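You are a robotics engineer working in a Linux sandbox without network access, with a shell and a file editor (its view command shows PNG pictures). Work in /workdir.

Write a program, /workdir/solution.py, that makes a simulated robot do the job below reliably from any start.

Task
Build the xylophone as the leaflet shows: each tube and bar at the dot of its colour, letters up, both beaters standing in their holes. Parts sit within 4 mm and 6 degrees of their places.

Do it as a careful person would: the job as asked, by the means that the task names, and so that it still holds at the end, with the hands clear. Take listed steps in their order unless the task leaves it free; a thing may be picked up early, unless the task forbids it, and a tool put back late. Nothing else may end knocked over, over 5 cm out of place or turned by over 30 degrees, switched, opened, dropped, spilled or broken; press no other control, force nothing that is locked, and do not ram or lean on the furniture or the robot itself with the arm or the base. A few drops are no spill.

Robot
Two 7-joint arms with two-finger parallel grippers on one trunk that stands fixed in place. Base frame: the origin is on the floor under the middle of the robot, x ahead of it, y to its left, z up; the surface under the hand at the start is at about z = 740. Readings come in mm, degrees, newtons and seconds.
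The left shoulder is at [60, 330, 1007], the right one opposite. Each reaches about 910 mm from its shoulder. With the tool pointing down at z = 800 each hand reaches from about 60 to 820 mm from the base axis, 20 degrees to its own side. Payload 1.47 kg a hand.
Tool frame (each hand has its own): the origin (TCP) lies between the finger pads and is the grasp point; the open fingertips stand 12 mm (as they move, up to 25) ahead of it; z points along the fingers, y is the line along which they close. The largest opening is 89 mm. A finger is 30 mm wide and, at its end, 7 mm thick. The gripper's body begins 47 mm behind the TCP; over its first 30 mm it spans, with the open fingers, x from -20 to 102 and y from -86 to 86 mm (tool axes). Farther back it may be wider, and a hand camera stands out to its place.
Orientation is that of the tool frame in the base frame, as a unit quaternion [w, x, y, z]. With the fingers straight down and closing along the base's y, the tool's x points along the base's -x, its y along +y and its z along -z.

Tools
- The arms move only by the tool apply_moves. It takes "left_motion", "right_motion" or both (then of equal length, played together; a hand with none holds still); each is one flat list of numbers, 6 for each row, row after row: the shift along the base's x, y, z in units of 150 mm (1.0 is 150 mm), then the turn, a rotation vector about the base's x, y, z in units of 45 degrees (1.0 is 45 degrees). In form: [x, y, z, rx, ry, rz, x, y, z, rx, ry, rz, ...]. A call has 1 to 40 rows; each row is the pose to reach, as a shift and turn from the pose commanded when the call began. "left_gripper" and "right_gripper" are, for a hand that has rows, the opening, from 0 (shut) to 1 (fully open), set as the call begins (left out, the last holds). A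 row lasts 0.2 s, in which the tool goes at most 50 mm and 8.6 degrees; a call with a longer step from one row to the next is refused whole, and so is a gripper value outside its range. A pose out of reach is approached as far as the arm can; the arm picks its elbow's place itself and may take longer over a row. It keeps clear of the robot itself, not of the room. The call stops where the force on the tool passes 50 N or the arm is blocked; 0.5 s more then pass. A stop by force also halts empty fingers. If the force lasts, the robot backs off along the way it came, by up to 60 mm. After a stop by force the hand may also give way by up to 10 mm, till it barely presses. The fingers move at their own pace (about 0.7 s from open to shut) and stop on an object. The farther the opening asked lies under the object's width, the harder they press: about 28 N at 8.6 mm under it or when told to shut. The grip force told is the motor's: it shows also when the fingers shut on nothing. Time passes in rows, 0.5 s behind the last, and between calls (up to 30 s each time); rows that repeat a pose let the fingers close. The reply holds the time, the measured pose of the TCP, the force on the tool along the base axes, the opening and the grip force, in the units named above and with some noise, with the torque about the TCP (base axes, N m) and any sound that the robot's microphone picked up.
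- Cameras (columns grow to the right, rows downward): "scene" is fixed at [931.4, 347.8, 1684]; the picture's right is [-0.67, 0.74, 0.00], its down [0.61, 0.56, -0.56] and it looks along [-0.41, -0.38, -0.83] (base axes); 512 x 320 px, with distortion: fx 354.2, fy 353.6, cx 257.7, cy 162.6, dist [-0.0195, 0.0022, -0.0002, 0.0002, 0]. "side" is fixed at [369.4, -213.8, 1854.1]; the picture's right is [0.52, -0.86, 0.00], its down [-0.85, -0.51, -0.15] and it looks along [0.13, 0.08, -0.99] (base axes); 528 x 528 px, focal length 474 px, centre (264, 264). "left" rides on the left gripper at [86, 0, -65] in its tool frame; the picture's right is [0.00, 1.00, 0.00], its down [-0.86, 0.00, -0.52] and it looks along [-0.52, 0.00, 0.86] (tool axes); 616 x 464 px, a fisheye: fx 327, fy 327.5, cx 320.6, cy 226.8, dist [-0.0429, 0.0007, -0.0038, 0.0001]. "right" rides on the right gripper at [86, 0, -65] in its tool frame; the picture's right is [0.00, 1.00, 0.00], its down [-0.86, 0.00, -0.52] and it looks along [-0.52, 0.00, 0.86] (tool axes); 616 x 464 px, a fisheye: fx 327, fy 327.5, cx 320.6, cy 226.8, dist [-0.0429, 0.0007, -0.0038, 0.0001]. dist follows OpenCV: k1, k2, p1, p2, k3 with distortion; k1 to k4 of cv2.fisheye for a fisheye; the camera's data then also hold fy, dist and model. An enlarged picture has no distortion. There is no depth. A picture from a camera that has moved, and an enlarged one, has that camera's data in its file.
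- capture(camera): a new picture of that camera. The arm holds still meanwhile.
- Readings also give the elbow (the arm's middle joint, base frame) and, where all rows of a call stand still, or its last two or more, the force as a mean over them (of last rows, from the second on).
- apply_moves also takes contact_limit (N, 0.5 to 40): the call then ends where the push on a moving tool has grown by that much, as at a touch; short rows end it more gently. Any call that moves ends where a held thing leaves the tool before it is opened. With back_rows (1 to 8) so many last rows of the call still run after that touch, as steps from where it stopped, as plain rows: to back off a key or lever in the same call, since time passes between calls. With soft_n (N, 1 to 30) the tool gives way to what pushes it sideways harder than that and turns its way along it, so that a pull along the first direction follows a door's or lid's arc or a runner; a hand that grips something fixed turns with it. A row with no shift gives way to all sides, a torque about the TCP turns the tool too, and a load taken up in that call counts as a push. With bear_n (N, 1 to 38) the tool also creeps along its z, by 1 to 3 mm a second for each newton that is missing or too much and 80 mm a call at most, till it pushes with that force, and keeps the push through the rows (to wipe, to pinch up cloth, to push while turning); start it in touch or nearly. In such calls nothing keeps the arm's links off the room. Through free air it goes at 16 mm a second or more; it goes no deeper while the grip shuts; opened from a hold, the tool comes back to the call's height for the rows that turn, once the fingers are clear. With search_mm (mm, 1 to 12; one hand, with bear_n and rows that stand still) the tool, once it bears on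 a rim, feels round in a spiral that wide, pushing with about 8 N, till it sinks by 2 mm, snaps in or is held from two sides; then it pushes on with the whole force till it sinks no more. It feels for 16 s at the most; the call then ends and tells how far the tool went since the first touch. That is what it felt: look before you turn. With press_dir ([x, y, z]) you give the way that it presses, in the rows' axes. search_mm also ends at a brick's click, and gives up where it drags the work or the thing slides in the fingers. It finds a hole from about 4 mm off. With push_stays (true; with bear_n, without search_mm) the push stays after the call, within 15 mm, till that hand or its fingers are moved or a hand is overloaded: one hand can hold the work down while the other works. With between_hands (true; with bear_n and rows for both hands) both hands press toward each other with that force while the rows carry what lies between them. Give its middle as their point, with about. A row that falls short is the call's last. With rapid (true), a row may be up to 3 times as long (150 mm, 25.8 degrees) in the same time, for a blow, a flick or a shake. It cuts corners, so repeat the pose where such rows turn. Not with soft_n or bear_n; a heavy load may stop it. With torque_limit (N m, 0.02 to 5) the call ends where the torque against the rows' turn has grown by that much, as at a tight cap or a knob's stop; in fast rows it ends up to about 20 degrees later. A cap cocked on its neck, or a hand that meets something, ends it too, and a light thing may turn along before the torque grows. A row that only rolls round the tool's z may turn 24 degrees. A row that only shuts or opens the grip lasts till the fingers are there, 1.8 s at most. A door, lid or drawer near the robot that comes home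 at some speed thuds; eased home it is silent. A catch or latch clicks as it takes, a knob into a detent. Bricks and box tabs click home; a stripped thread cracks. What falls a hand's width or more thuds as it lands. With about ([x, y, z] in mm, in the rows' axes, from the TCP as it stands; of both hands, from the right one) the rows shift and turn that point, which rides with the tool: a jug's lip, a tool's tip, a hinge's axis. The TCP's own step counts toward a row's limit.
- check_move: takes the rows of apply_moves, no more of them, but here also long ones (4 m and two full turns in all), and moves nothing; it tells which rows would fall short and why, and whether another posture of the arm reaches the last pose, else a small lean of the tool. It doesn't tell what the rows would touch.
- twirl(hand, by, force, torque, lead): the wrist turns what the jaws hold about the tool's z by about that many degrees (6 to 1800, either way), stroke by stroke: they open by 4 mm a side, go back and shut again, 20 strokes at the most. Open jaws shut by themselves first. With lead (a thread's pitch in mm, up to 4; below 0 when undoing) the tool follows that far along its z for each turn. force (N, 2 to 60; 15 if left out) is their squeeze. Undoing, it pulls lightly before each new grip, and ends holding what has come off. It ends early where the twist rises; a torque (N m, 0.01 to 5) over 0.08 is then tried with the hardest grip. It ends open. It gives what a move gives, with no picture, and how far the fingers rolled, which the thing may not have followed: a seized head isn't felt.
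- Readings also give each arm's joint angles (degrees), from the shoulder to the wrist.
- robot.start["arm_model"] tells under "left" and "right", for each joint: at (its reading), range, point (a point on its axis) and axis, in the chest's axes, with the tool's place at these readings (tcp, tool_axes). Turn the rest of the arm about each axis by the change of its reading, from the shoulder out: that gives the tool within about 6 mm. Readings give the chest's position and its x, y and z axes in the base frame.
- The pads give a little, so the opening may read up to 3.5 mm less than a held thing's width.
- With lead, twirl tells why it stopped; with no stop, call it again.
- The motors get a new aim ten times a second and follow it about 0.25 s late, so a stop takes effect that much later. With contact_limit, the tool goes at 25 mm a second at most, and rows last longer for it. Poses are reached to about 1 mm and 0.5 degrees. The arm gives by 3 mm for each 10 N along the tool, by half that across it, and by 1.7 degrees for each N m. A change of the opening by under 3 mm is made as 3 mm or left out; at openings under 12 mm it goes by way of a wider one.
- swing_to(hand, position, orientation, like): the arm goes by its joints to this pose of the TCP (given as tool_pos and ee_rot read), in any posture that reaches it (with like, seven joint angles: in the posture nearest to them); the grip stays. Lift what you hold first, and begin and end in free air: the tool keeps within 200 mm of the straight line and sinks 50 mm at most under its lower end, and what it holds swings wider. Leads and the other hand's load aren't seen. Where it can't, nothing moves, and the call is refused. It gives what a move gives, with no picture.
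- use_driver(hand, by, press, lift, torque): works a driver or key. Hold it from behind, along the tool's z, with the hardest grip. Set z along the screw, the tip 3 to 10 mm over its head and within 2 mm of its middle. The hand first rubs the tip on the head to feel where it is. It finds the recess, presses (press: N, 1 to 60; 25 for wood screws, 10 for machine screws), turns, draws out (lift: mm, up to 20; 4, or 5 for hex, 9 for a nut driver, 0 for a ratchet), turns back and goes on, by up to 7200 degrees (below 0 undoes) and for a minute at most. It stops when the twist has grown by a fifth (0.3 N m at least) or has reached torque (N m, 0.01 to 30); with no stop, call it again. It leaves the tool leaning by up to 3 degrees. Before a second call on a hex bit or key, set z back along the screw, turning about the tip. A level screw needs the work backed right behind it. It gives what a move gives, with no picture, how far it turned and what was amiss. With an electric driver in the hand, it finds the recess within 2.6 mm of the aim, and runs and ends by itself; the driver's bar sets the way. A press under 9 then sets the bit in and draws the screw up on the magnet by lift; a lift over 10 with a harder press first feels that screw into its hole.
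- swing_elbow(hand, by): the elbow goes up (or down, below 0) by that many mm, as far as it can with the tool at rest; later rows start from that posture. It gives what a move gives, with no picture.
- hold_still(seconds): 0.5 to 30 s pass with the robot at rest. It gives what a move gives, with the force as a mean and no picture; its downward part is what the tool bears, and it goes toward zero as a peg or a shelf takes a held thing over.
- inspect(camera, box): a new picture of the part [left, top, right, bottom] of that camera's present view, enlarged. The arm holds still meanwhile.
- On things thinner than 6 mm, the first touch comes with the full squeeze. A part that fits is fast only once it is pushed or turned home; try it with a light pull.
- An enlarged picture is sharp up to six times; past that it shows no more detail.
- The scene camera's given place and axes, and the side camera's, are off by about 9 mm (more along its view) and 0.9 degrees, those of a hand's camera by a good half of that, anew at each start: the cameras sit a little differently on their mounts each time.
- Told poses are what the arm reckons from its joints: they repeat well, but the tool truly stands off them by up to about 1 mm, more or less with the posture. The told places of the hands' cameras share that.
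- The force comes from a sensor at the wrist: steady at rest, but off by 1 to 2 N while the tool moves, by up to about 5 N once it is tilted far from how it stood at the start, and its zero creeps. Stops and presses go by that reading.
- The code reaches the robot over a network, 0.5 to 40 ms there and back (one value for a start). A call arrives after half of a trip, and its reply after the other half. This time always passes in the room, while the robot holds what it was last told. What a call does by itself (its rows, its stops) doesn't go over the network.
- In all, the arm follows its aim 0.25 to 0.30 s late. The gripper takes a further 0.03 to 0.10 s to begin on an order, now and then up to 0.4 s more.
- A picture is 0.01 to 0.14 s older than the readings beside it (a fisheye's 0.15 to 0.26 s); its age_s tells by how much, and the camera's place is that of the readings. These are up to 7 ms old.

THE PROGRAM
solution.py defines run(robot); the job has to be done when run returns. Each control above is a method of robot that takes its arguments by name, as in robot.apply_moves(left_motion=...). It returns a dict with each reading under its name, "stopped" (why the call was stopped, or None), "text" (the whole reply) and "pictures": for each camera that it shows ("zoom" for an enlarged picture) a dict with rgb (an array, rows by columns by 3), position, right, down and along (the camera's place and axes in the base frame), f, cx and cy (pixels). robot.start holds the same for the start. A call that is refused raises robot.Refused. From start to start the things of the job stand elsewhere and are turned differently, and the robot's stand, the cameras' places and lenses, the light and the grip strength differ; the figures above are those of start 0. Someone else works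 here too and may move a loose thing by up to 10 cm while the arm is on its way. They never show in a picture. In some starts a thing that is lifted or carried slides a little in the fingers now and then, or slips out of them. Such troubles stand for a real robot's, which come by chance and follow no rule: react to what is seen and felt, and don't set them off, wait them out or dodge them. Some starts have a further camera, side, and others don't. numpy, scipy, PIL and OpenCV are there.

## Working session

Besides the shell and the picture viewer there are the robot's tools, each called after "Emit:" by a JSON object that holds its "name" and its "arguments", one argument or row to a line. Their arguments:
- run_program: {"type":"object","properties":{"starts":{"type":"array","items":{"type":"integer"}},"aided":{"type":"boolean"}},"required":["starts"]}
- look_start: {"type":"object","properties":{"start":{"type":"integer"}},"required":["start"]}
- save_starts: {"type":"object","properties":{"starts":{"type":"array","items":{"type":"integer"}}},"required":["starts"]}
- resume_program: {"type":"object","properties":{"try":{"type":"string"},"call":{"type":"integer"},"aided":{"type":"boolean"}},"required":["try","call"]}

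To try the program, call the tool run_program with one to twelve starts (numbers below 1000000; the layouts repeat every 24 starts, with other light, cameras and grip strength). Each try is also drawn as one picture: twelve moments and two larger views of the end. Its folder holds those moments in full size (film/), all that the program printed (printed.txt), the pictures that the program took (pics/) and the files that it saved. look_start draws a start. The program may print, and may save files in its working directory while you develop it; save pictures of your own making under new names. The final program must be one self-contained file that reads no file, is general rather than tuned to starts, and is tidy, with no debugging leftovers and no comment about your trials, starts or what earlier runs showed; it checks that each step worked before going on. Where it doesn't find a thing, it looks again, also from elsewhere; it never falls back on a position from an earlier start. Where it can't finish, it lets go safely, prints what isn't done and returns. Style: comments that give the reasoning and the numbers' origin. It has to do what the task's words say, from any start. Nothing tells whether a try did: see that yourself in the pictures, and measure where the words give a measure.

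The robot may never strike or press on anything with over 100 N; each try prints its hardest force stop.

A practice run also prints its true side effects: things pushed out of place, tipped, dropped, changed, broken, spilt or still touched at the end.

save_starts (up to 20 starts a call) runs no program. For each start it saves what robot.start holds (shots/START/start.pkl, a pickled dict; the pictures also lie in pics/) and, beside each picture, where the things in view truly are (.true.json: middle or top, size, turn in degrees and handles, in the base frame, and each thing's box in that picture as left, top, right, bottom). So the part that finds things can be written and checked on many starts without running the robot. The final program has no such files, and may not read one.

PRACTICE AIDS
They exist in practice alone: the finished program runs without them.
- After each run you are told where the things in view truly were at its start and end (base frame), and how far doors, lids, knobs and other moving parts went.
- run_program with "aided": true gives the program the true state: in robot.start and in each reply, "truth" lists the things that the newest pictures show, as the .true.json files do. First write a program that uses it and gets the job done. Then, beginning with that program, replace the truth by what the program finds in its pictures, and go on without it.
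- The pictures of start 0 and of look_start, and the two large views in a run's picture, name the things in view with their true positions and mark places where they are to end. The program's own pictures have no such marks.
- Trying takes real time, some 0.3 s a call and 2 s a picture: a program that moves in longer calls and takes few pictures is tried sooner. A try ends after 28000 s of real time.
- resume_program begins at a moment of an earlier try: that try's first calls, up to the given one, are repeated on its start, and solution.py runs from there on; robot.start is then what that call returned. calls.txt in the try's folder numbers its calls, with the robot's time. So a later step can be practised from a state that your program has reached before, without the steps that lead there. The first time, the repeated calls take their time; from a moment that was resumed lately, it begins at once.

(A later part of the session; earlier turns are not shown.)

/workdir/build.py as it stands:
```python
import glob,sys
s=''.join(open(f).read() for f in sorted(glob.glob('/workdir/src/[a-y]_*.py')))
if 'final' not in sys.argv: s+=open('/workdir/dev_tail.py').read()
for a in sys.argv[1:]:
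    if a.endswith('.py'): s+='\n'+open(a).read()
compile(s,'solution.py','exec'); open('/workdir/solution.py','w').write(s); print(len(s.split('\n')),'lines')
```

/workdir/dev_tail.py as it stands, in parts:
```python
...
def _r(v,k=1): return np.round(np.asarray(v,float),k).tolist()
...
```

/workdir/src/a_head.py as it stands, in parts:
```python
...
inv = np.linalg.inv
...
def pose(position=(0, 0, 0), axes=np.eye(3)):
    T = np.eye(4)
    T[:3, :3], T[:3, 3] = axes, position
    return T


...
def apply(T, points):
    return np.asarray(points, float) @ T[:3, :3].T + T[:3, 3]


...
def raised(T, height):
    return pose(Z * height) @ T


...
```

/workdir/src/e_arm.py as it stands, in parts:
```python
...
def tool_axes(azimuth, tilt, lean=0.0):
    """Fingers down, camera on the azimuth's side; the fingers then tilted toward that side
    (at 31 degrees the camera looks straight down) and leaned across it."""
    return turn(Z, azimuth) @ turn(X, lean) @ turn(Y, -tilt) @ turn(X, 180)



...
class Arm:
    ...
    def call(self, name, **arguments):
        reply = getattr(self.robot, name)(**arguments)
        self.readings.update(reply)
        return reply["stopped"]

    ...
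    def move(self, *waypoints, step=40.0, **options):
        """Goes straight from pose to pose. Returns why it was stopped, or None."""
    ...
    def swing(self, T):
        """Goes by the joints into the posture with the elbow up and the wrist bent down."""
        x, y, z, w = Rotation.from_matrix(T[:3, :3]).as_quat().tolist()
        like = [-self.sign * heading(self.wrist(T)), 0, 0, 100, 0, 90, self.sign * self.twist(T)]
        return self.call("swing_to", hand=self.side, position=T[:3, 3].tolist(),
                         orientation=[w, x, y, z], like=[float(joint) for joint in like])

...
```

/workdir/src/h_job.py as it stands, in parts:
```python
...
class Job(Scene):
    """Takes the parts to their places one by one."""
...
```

View /workdir/v/a.png

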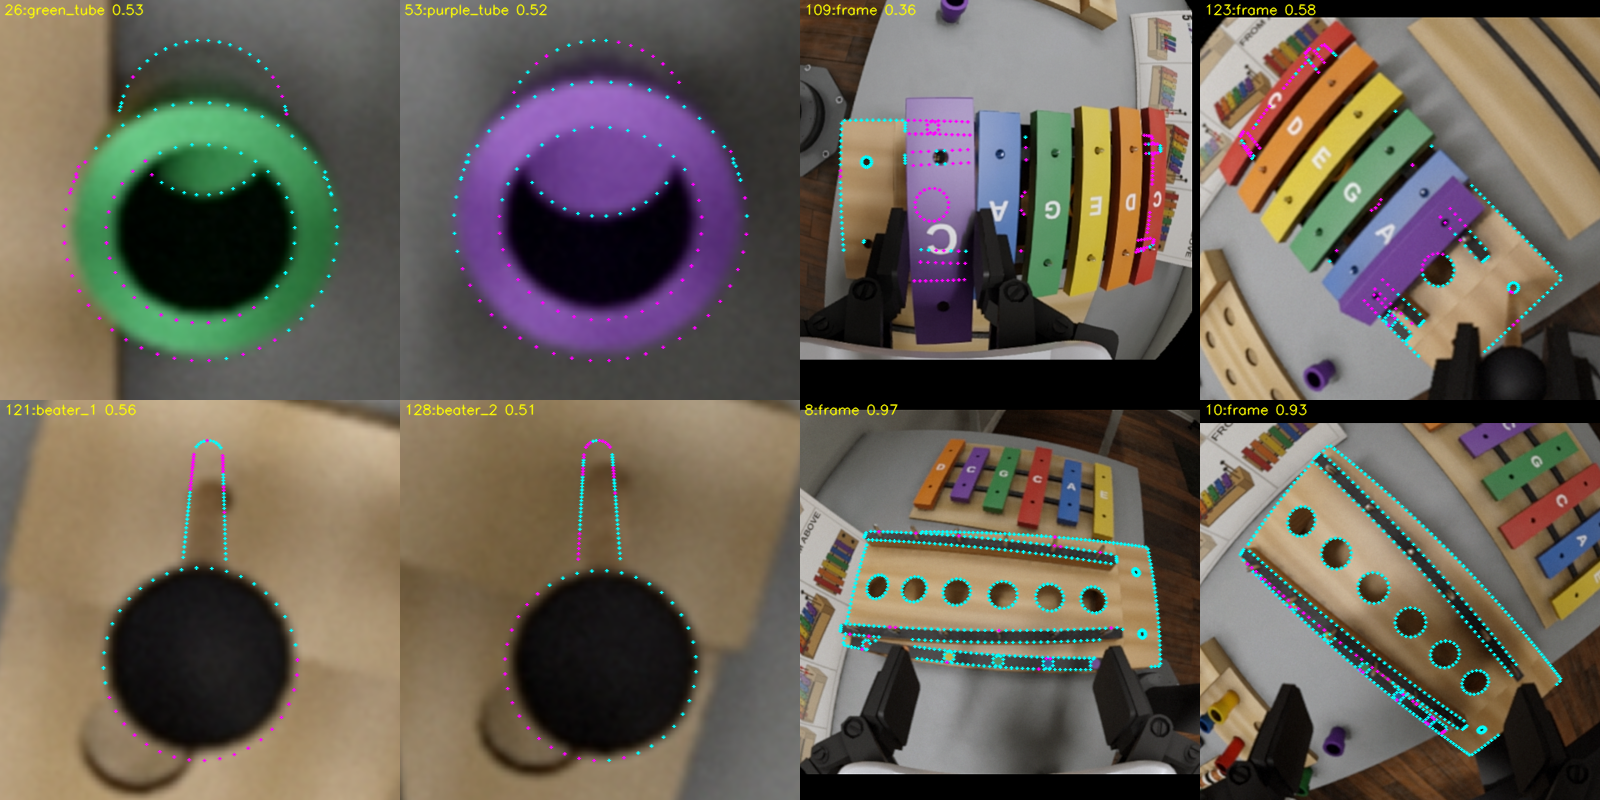

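```bash
cd /workdir; grep -B2 "left the tool; the commanded pose is now the measured one$" runs/010_start1/log.txt | cut -c1-125; grep "INSTALL\| grip \|SETBACK\|CHECK\| close" runs/010_start1/log.txt | cut -c1-110 | sed 's/ err.*tilt/ t/'
```

```text
  #184 l apply n3 {'left_gripper': 0.0} [444.2, 386.0, 803.1] F [-1.2, -0.2, 0.7] w 32.4 q [-6, 6, -14, 141, 46, 46, -133] t 
  #185 l apply n4  [443.8, 386.5, 833.1] F [-1.3, -0.4, -0.1] w 32.4 q [-6, 1, -15, 141, 42, 49, -128] t 257.2 
  #186 l apply n18  [520.9, 255.4, 981.0] F [-1.6, -0.4, -0.1] w 0.0 q [1, -4, -4, 123, 34, 61, -100] t 259.6 stopped in row 
--
  #318 r apply n3 {'right_gripper': 0.0} [639.0, -323.2, 781.5] F [0.7, 0.1, 0.5] w 32.1 q [19, 39, -10, 95, -28, 55, 120] t 
  #319 r apply n4  [638.7, -322.7, 810.7] F [0.1, 0.5, -0.8] w 32.1 q [19, 36, -10, 95, -28, 58, 118] t 457.9 
  #320 r apply n20  [638.0, -314.2, 970.2] F [0.7, -0.2, -0.2] w 0.0 q [20, 25, -10, 85, -24, 76, 103] t 459.6 stopped in row
--
  #360 r apply n3 {'right_gripper': 0.0} [524.2, -337.1, 783.2] F [-0.4, 0.0, 1.0] w 32.1 q [-26, 23, 14, 122, 31, 49, -124] 
  #361 r apply n4  [523.6, -336.7, 812.7] F [-0.5, 0.1, -0.4] w 32.1 q [-26, 19, 14, 121, 31, 52, -122] t 524.5 
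  #362 r apply n15  [530.7, -318.3, 949.7] F [-0.2, 0.3, -0.1] w 0.0 q [-26, 7, 15, 114, 29, 70, -113] t 526.2 stopped in row
--
  #376 r apply n3 {'right_gripper': 0.0} [517.3, -338.6, 782.7] F [-0.5, 0.0, 0.3] w 32.1 q [-19, 20, 7, 127, 41, 45, -130] t
  #377 r apply n4  [517.7, -339.1, 811.9] F [-0.2, 0.2, -0.7] w 32.1 q [-19, 16, 6, 127, 39, 48, -127] t 549.4 
  #378 r apply n15  [572.2, -194.9, 949.1] F [-0.6, 0.1, -0.1] w 0.0 q [-9, 12, 13, 108, 31, 62, -105] t 551.8 stopped in row
INSTALL red tube cpu 9
 close red tube True [635.9, 325.5, 829.0] t0.4/0 [0.79, 0.78]
 grip [0.8] 0.8 [0.6, -0.4, -0.7, -0.6, -0.2, -0.3] t0.7/1
 grip [0.76] 0.76 [0.4, -0.1, -0.4, -0.2, -0.2, -0.1] t0.3/0
 CHECK red tube True 1.0 [0.4, 0.3, -1.0, -0.2, 0.0, -0.0] t0.6/0
INSTALL orange tube cpu 17
 close orange tube True [496.1, 245.2, 820.7] t0.5/0 [0.86]
 grip [0.83] 0.83 [-1.7, -0.4, 0.3, -0.6, 2.2, -0.3] t2.7/2
 grip [0.75] 0.78 [1.0, 0.1, -0.9, -0.4, 2.1, -0.2] t2.4/1
 CHECK orange tube True 0.89 [-0.0, 0.4, 0.6, -0.2, -0.9, 0.0] t0.9/0
INSTALL yellow tube cpu 22
 close yellow tube True [614.4, 177.8, 809.9] t0.5/0 [0.95]
 grip [0.88] 0.88 [0.0, -0.2, 2.3, -0.1, -0.3, -0.1] t0.3/0
 grip [0.9] 0.9 [-0.3, -0.3, -0.4, -0.0, -0.0, -0.0] t0.4/1
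 CHECK yellow tube True 0.97 [0.5, 0.4, 1.9, -0.1, -1.0, 0.0] t1.1/0
INSTALL green tube cpu 24
 close green tube True [447.5, 192.7, 796.6] t0.8/0 [0.98]
 grip [0.85] 0.85 [0.0, -0.6, -0.3, -0.1, 0.1, -0.0] t0.8/2
 grip [0.88] 0.88 [0.2, 0.2, 0.1, 0.1, 0.0, 0.0] t0.4/1
 CHECK green tube True 0.98 [-0.6, 0.3, 0.3, -0.5, -0.8, 0.0] t1.2/0
INSTALL blue tube cpu 26
 close blue tube True [445.9, 379.3, 791.4] t0.8/0 [1.0]
SETBACK the left arm was stopped (stopped in row 9 (left hand): the held thing left the tool; the commanded po
SETBACK no grip on it is free and in reach
INSTALL purple tube cpu 30
 close purple tube True [559.8, 185.1, 783.4] t0.6/0 [0.89]
 grip [0.84] 0.84 [-1.4, -0.5, 0.6, -0.1, -0.8, -0.1] t0.8/1
 grip [0.86] 0.86 [-0.1, -0.1, -0.2, -0.0, 0.0, -0.0] t0.6/1
 CHECK purple tube True 1.0 [0.4, 0.8, 1.0, 1.1, 0.5, -0.0] t1.1/0
INSTALL red bar cpu 32
 close red bar True [580.8, -329.4, 766.9] t0.9/0 [0.99]
 grip [0.96] 0.96 [-1.0, -0.1, 0.0, -0.7, 1.2, 0.5] t1.0/0
 grip [0.96] 0.96 [0.3, 0.1, -0.0, 0.1, -0.0, -0.0] t0.2/1
 CHECK red bar True 0.98 [-0.0, 0.6, -0.7, -0.6, 0.1, 0.1] t0.6/0
INSTALL orange bar cpu 33
 close orange bar True [786.5, -349.1, 761.6] t15.1/13 [0.71, 0.72, 0.6, 0.17]
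 close orange bar True [787.8, -347.2, 765.0] t14.4/13 [0.67, 0.7, 0.57, 0.6]
 close orange bar True [787.9, -348.9, 763.7] t14.8/13 [0.96]
 grip [0.92] 0.92 [0.3, 0.4, 0.6, 1.2, 1.4, 2.1] t2.6/5
 grip [0.9] 0.9 [0.2, 0.0, -0.2, 5.3, 0.3, 2.9] t6.5/2
SETBACK it sticks on the way in
 close orange bar True [605.1, -482.3, 752.3] t32.5/0 [0.61, 0.34, 0.36, 0.41]
SETBACK no grip on it is free and in reach
INSTALL yellow bar cpu 49
 close yellow bar True [465.7, -329.8, 768.0] t0.7/0 [0.99]
 grip [0.98] 0.98 [-0.1, -0.8, 0.4, 0.1, 0.3, 0.6] t0.4/0
 grip [0.99] 0.99 [-0.1, -0.0, -0.4, 0.1, 0.3, -0.0] t0.5/1
 CHECK yellow bar True 0.99 [0.9, 0.3, 0.2, 0.6, 0.3, 0.0] t0.7/0
INSTALL green bar cpu 50
 close green bar True [638.8, -329.8, 766.1] t0.2/0 [1.0]
SETBACK the right arm was stopped (stopped in row 5 (right hand): the held thing left the tool; the commanded 
 close green bar True [651.1, -319.0, 767.0] t0.8/0 [0.99]
 close green bar True [650.4, -319.9, 767.1] t0.2/0 [1.0]
 grip [0.97] 0.97 [0.2, 0.5, -0.3, -0.6, 0.5, 0.1] t0.5/1
 grip [0.97] 0.97 [-0.0, 0.2, 0.4, -0.2, -0.3, -0.0] t0.4/1
 CHECK green bar True 0.97 [-1.3, 0.6, 0.4, -0.6, -1.2, 0.4] t1.1/0
INSTALL blue bar cpu 62
 close blue bar True [522.8, -329.8, 767.7] t2.8/0 [0.98]
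SETBACK the right arm was stopped (stopped in row 5 (right hand): the held thing left the tool; the commanded 
 close blue bar True [518.1, -331.3, 767.3] t0.3/0 [0.97]
SETBACK the right arm was stopped (stopped in row 9 (right hand): the held thing left the tool; the commanded 
INSTALL purple bar cpu 65
 close purple bar True [697.4, -329.4, 766.3] t1.4/0 [1.0]
 grip [0.96] 0.96 [-0.4, -0.0, -0.5, -0.9, 0.1, -0.6] t0.7/1
 grip [0.97] 0.97 [0.1, -0.3, -0.1, -0.7, 0.4, -0.5] t0.7/1
 CHECK purple bar True 0.99 [0.9, 0.8, -0.4, -0.0, 0.5, -0.4] t0.7/0
INSTALL beater 1 cpu 66
 close beater 1 True [705.7, 324.8, 914.8] t0.2/0 [0.96]
 grip [0.78] 1.0 [-1.0, -0.6, -0.5, 0.0, -30.0, 0.0] t30.2/0
 grip [1.0] 1.0 [0.4, -0.1, -0.3, -0.0, 0.0, 0.0] t0.2/30
SETBACK it sticks on the way in
SETBACK it wasn't found
INSTALL beater 2 cpu 86
 close beater 2 True [705.6, 246.1, 913.8] t0.2/0 [1.0]
 grip [0.56] 1.0 [-0.8, -0.9, -5.6, 0.0, -22.5, 0.0] t22.8/1
 grip [1.0] 1.0 [0.1, 0.2, -0.0, 0.0, 0.0, 0.0] t0.2/24
SETBACK the frame has moved
SETBACK no grip on it is free and in reach
```

```bash
cd /workdir; sed -n '/INSTALL beater 1/,/SETBACK/p' runs/010_start8/log.txt | cut -c1-135 | tail -22; sed -n '/INSTALL beater 1/,/CHECK/p' runs/010_start4/log.txt | cut -c1-135 | tail -19 | grep -v "apply n[23] "; awk '/VIEW/{v=$3} /INSTALL beater/{b=1} b&&/ grip /{print FILENAME,v}' runs/010_start[148]/log.txt | tr '\n' ' '
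```

```text
  #361 VIEW 67
 grip [0.89] 0.89 [0.2, 0.0, -0.3, 0.1, 0.8, 0.0] err[0.1, -0.7, -1.7] tilt0.7/0
 frame True 0.87 52 [-0.64, 0.79, -0.01, 0.0, 0.0, -0.0]
 put (np.float64(0.0), 'drop', np.float64(0.0))
  #362 l apply n2  [518.9, -143.6, 1030.1] F [0.1, -0.1, 0.0] w 23.6 q [26, 20, 24, 89, -14, 49, 15] t 522.7 
  #363 l apply n2  [519.1, -142.3, 1027.3] F [-0.4, -0.1, 0.3] w 23.6 q [25, 20, 24, 90, -13, 48, 14] t 523.7 
 astray 1.03
  #364 l apply n2  [519.6, -141.7, 1026.4] F [-0.3, -0.1, 0.2] w 23.6 q [25, 20, 24, 90, -14, 48, 15] t 524.6 
 astray 1.95
  #365 l apply n2  [519.3, -143.1, 1026.4] F [0.0, 0.1, 0.1] w 23.6 q [26, 20, 24, 89, -14, 49, 15] t 525.6 
 astray 0.4
  #366 l apply n8 {'contact_limit': 3} [518.7, -142.8, 1019.9] F [-0.1, 0.1, 0.6] w 23.6 q [25, 20, 24, 91, -14, 47, 15] t 527.9 stoppe
  #367 l apply n2  [519.9, -142.4, 1029.4] F [-0.2, -0.1, 0.1] w 23.6 q [26, 20, 24, 89, -14, 49, 15] t 528.9 
  #368 l apply n2  [519.9, -142.6, 1027.2] F [0.0, 0.1, 0.0] w 23.6 q [25, 20, 24, 89, -14, 49, 15] t 529.8 
 astray 0.89
  #369 l apply n2  [519.8, -142.3, 1026.0] F [-0.2, 0.1, -0.2] w 23.6 q [25, 20, 24, 91, -14, 47, 15] t 530.8 
 astray 1.32
  #370 l apply n2  [520.8, -142.8, 1026.2] F [-0.2, 0.1, 0.0] w 23.6 q [26, 21, 24, 89, -14, 49, 15] t 531.7 
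 astray 0.08
  #371 l apply n8 {'contact_limit': 3} [520.2, -142.6, 1019.8] F [-0.4, 0.0, 2.0] w 23.6 q [26, 20, 24, 91, -14, 47, 15] t 533.9 
  #372 l apply n11 {'contact_limit': 6} [520.3, -142.7, 1019.8] F [-0.1, 0.0, 1.1] w 23.6 q [25, 20, 24, 91, -14, 46, 15] t 535.1 stopp
SETBACK it sticks on the way in
 astray 1.11
 astray 1.88
  #379 l apply n8 {'contact_limit': 3} [421.5, -49.5, 1021.8] F [-1.2, 0.2, 0.3] w 23.6 q [33, -6, 14, 121, -9, 43, 25] t 537.1 stopped
 astray 0.8
 astray 0.98
 astray 0.97
  #384 l apply n8 {'contact_limit': 3} [422.6, -49.6, 1015.8] F [-1.4, 0.1, -0.2] w 23.6 q [33, -5, 14, 123, -10, 41, 25] t 543.1 
  #385 l apply n10 {'contact_limit': 6} [420.7, -48.8, 980.5] F [-1.3, 0.3, -0.2] w 23.6 q [33, -4, 15, 126, -12, 36, 27] t 545.6 
  #387 l apply n4  [420.9, -48.7, 1009.1] F [-1.4, 0.1, -0.2] w 30.0 q [33, -5, 15, 123, -10, 41, 25] t 548.3 
  #389 VIEW 69
 frame True 0.89 72 [1.1, -0.9, 0.59, 0.01, 0.06, 0.17]
 CHECK beater 1 False 0.9 [-1.7, 1.0, -6.0, -0.8, -1.1, -0.0] err[0.9, -1.2, 1.8] tilt1.0/0
runs/010_start1/log.txt 69 runs/010_start1/log.txt 70 runs/010_start1/log.txt 83 runs/010_start1/log.txt 84 runs/010_start1/log.txt 85 runs/010_start4/log.txt 15 runs/010_start4/log.txt 16 runs/010_start4/log.txt 19 runs/010_start4/log.txt 20 runs/010_start4/log.txt 23 runs/010_start4/log.txt 24 runs/010_start4/log.txt 31 runs/010_start4/log.txt 32 runs/010_start4/log.txt 35 runs/010_start4/log.txt 36 runs/010_start4/log.txt 39 runs/010_start4/log.txt 40 runs/010_start4/log.txt 43 runs/010_start4/log.txt 44 runs/010_start4/log.txt 47 runs/010_start4/log.txt 48 runs/010_start4/log.txt 51 runs/010_start4/log.txt 52 runs/010_start4/log.txt 55 runs/010_start4/log.txt 56 runs/010_start4/log.txt 59 runs/010_start4/log.txt 60 runs/010_start4/log.txt 63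 runs/010_start4/log.txt 64 runs/010_start4/log.txt 67 runs/010_start4/log.txt 68 runs/010_start4/log.txt 71 runs/010_start4/log.txt 72 runs/010_start4/log.txt 75 runs/010_start4/log.txt 76 runs/010_start4/log.txt 79 runs/010_start4/log.txt 80 runs/010_start8/log.txt 15 runs/010_start8/log.txt 16 runs/010_start8/log.txt 20 runs/010_start8/log.txt 21 runs/010_start8/log.txt 24 runs/010_start8/log.txt 25 runs/010_start8/log.txt 28 runs/010_start8/log.txt 29 runs/010_start8/log.txt 32 runs/010_start8/log.txt 33 runs/010_start8/log.txt 36 runs/010_start8/log.txt 37 runs/010_start8/log.txt 40 runs/010_start8/log.txt 41 runs/010_start8/log.txt 44 runs/010_start8/log.txt 45 runs/010_start8/log.txt 49 runs/010_start8/log.txt 50 runs/010_start8/log.txt 53 runs/010_start8/log.txt 54 runs/010_start8/log.txt 57 runs/010_start8/log.txt 58 runs/010_start8/log.txt 61 runs/010_start8/log.txt 62 runs/010_start8/log.txt 66 runs/010_start8/log.txt 67 runs/010_start8/log.txt 74 runs/010_start8/log.txt 76 runs/010_start8/log.txt 77 runs/010_start8/log.txt 86 
```

```bash
cd /workdir; for s in 1 4 8 12; do awk '/INSTALL/{if(n)printf "%s:%d/%d ",n,f,t; n=substr($2,1,2) substr($3,1,1);f=0;t=0} /contact_limit.: 3/{t++; if(/stopped/)f++} END{printf "%s:%d/%d\n",n,f,t}' runs/010_start$s/log.txt; done
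cat > e1.py <<'E'
def DEV(robot):
    j=Job(robot); a=j.left; a.swing(a.home); j.right.swing(j.right.home)
    T=pose((620,60,1030))@tool_axes(-20,24); a.swing(raised(T,30)); a.move(T)
    tip=apply(inv(T),T[:3,3]-Z*185)
    def e(): return _r((apply(a.tool,tip)-apply(T,tip)),1)
    def rows(L,**k): a.call('apply_moves',left_motion=[float(v) for r in L for v in np.r_[np.array(r)/150,0,0,0]],**k)
    out=[e()]
    for i in range(8): a.call('hold_still',seconds=.5 if i<5 else 3); out.append(e())
    print('still',out); out=[]
    for i in range(6): rows([(0,0,0)]); out.append(e())
    print('zero',out); out=[]
    for i in range(6): rows([(4,4,8),(4,4,8),(2,2,5),(0,0,3),(0,0,0),(0,0,0)]); out.append(e())
    print('same',out); out=[]
    for i in range(6): rows([(-4,-4,8),(-4,-4,8),(-2,-2,5),(0,0,3),(0,0,0),(0,0,0)]); out.append(e())
    print('opp',out); out=[]
    for i in range(6): rows([(0,0,6),(0,0,6),(0,0,3),(0,0,0),(0,0,0)]); out.append(e())
    print('vert',out); out=[]
    for i in range(6): rows([(k*np.cos(1.3*n),k*np.sin(1.3*n),0) for n,k in enumerate(np.linspace(3,0,14))]); out.append(e())
    print('spiral',out); out=[]
    for i in range(10): rows([(0,.3,0)]); out.append(e())
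    print('creep',out); out=[]
    for i in range(10): rows([(0,0,-1)]); out.append(e())
    print('down',out)
    for i in range(4): a.call('hold_still',seconds=.5); print(a.readings['left_wrist_force'],a.readings['left_ft_torque'])
E
python3 build.py e1.py
```

```text
ret:0/1 ort:7/8 yet:0/1 grt:0/1 blt:0/0 put:0/1 reb:0/1 orb:0/1 yeb:0/1 grb:0/1 blb:0/0 pub:0/1 be1:0/1 be2:0/0
ret:0/1 ort:1/2 yet:0/1 grt:0/1 blt:0/1 put:4/5 reb:0/1 orb:0/1 yeb:0/1 grb:0/1 blb:0/1 pub:0/1 be1:2/4 be2:1/3
ret:0/1 ort:0/1 yet:0/1 grt:0/1 blt:0/1 put:4/5 reb:0/1 orb:0/1 yeb:0/1 grb:0/1 blb:0/1 pub:0/1 be1:1/2 be2:2/3
ret:0/1 ort:0/1 yet:0/1 grt:0/0 blt:0/1 put:0/0 reb:2/3 orb:0/1 yeb:0/1 grb:0/1 blb:0/1 pub:0/0 be1:0/0 be2:0/0
1475 lines
```

Emit:
{"name": "run_program", "arguments": {
  "starts": [8],
  "aided": true
}}

```text
start 8: the program ran to its end; ended at 99 s after 66 calls; force stops 0; side effects: none; picture: runs/011_start8/film.png
truly, at the start (base frame, mm): xylophone frame middle [475.0, -4.0, 810.0], turned -85.0 degrees; red resonator middle [554.0, 330.0, 788.0], turned -89.0 degrees; red bar middle [545.0, -317.0, 760.0], turned 179.0 degrees; orange resonator middle [615.0, 179.0, 778.0], turned 78.0 degrees; orange bar middle [719.0, -319.0, 760.0], turned 179.0 degrees; yellow resonator middle [555.0, 250.0, 779.0], turned -89.0 degrees; yellow bar middle [430.0, -332.0, 760.0], turned -9.0 degrees; green resonator middle [484.0, 329.0, 774.0], turned -89.0 degrees; green bar middle [603.0, -317.0, 760.0], turned 179.0 degrees; blue resonator middle [414.0, 328.0, 771.0], turned -89.0 degrees; blue bar middle [487.0, -316.0, 760.0], turned 179.0 degrees; purple resonator middle [671.0, 166.0, 761.0], turned 85.0 degrees; purple bar middle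 [661.0, -318.0, 760.0], turned 179.0 degrees; xylophone beater middle [623.0, 331.0, 837.0], turned -89.0 degrees; xylophone beater middle [625.0, 251.0, 837.0], turned -89.0 degrees; bar board middle [574.0, -317.0, 746.0], turned -91.0 degrees
truly, at the end (base frame, mm): xylophone frame middle [475.0, -4.0, 810.0], turned -85.0 degrees; red resonator middle [554.0, 330.0, 788.0], turned -89.0 degrees; red bar middle [545.0, -317.0, 760.0], turned 179.0 degrees; orange resonator middle [615.0, 179.0, 778.0], turned 78.0 degrees; orange bar middle [719.0, -319.0, 760.0], turned 179.0 degrees; yellow resonator middle [555.0, 250.0, 779.0], turned -89.0 degrees; yellow bar middle [430.0, -332.0, 760.0], turned -9.0 degrees; green resonator middle [484.0, 329.0, 774.0], turned -89.0 degrees; green bar middle [603.0, -317.0, 760.0], turned 179.0 degrees; blue resonator middle [414.0, 328.0, 771.0], turned -89.0 degrees; blue bar middle [487.0, -316.0, 760.0], turned 179.0 degrees; purple resonator middle [671.0, 166.0, 761.0], turned 85.0 degrees; purple bar middle [661.0, -318.0, 760.0], turned 179.0 degrees; xylophone beater middle [623.0, 331.0, 837.0], turned -89.0 degrees; xylophone beater middle [625.0, 251.0, 837.0], turned -89.0 degrees; xylophone leaflet middle [842.0, 61.0, 873.0], turned -81.0 degrees
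still [[0.1, 0.9, 0.3], [0.1, 0.8, 0.4], [0.1, 0.8, 0.4], [0.1, 0.8, 0.4], [0.1, 0.8, 0.4], [0.1, 0.8, 0.4], [0.1, 0.8, 0.4], [0.1, 0.8, 0.4], [0.1, 0.8, 0.4]]
zero [[0.1, 0.8, 0.4], [0.1, 0.8, 0.4], [0.1, 0.8, 0.4], [0.1, 0.8, 0.4], [0.1, 0.8, 0.4], [0.1, 0.8, 0.4]]
same [[0.3, 1.0, 0.5], [0.4, 0.5, 0.4], [0.4, 0.4, 0.4], [0.3, 0.8, 0.7], [0.5, 0.8, 0.8], [0.0, 0.5, 0.0]]
opp [[0.3, 0.4, 0.3], [0.0, 0.5, 0.5], [0.0, 0.7, 0.3], [0.3, 0.2, 0.5], [0.5, 0.9, 0.3], [0.3, 0.8, 0.3]]
vert [[-0.0, 1.1, -0.2], [-0.6, 1.0, 0.0], [-0.2, 0.5, 0.5], [-0.7, 0.8, 0.3], [-0.3, 0.7, -0.1], [-0.6, 0.7, 0.0]]
spiral [[-0.7, 1.2, 0.3], [-0.7, 1.4, 0.2], [-0.8, 0.9, 0.5], [-0.6, 0.7, 0.1], [-0.4, 1.1, 0.7], [-0.1, 1.2, 0.6]]
creep [[-0.1, 1.2, 0.5], [-0.1, 1.2, 0.5], [-0.1, 1.2, 0.5], [0.5, 1.9, 0.5], [0.5, 2.1, 0.6], [0.5, 2.1, 0.5], [0.5, 2.1, 0.5], [-0.6, 3.1, 0.2], [-0.1, 3.3, 0.4], [-0.1, 3.3, 0.3]]
down [[-0.1, 3.3, -0.6], [-0.2, 3.3, -1.9], [-0.2, 3.5, -2.9], [-0.4, 3.3, -3.8], [-0.4, 3.3, -3.8], [-0.3, 3.4, -5.4], [0.6, 3.3, -6.4], [-0.4, 3.3, -6.9], [-0.1, 3.4, -8.8], [-0.2, 3.5, -9.7]]
[0.1, 0.0, 0.0] [-0.01, 0.0, 0.01]
[0.1, 0.1, -0.4] [-0.03, -0.02, 0.0]
[0.1, 0.0, 0.0] [-0.02, 0.01, 0.01]
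[0.1, 0.0, -0.2] [-0.01, -0.01, 0.01]
```

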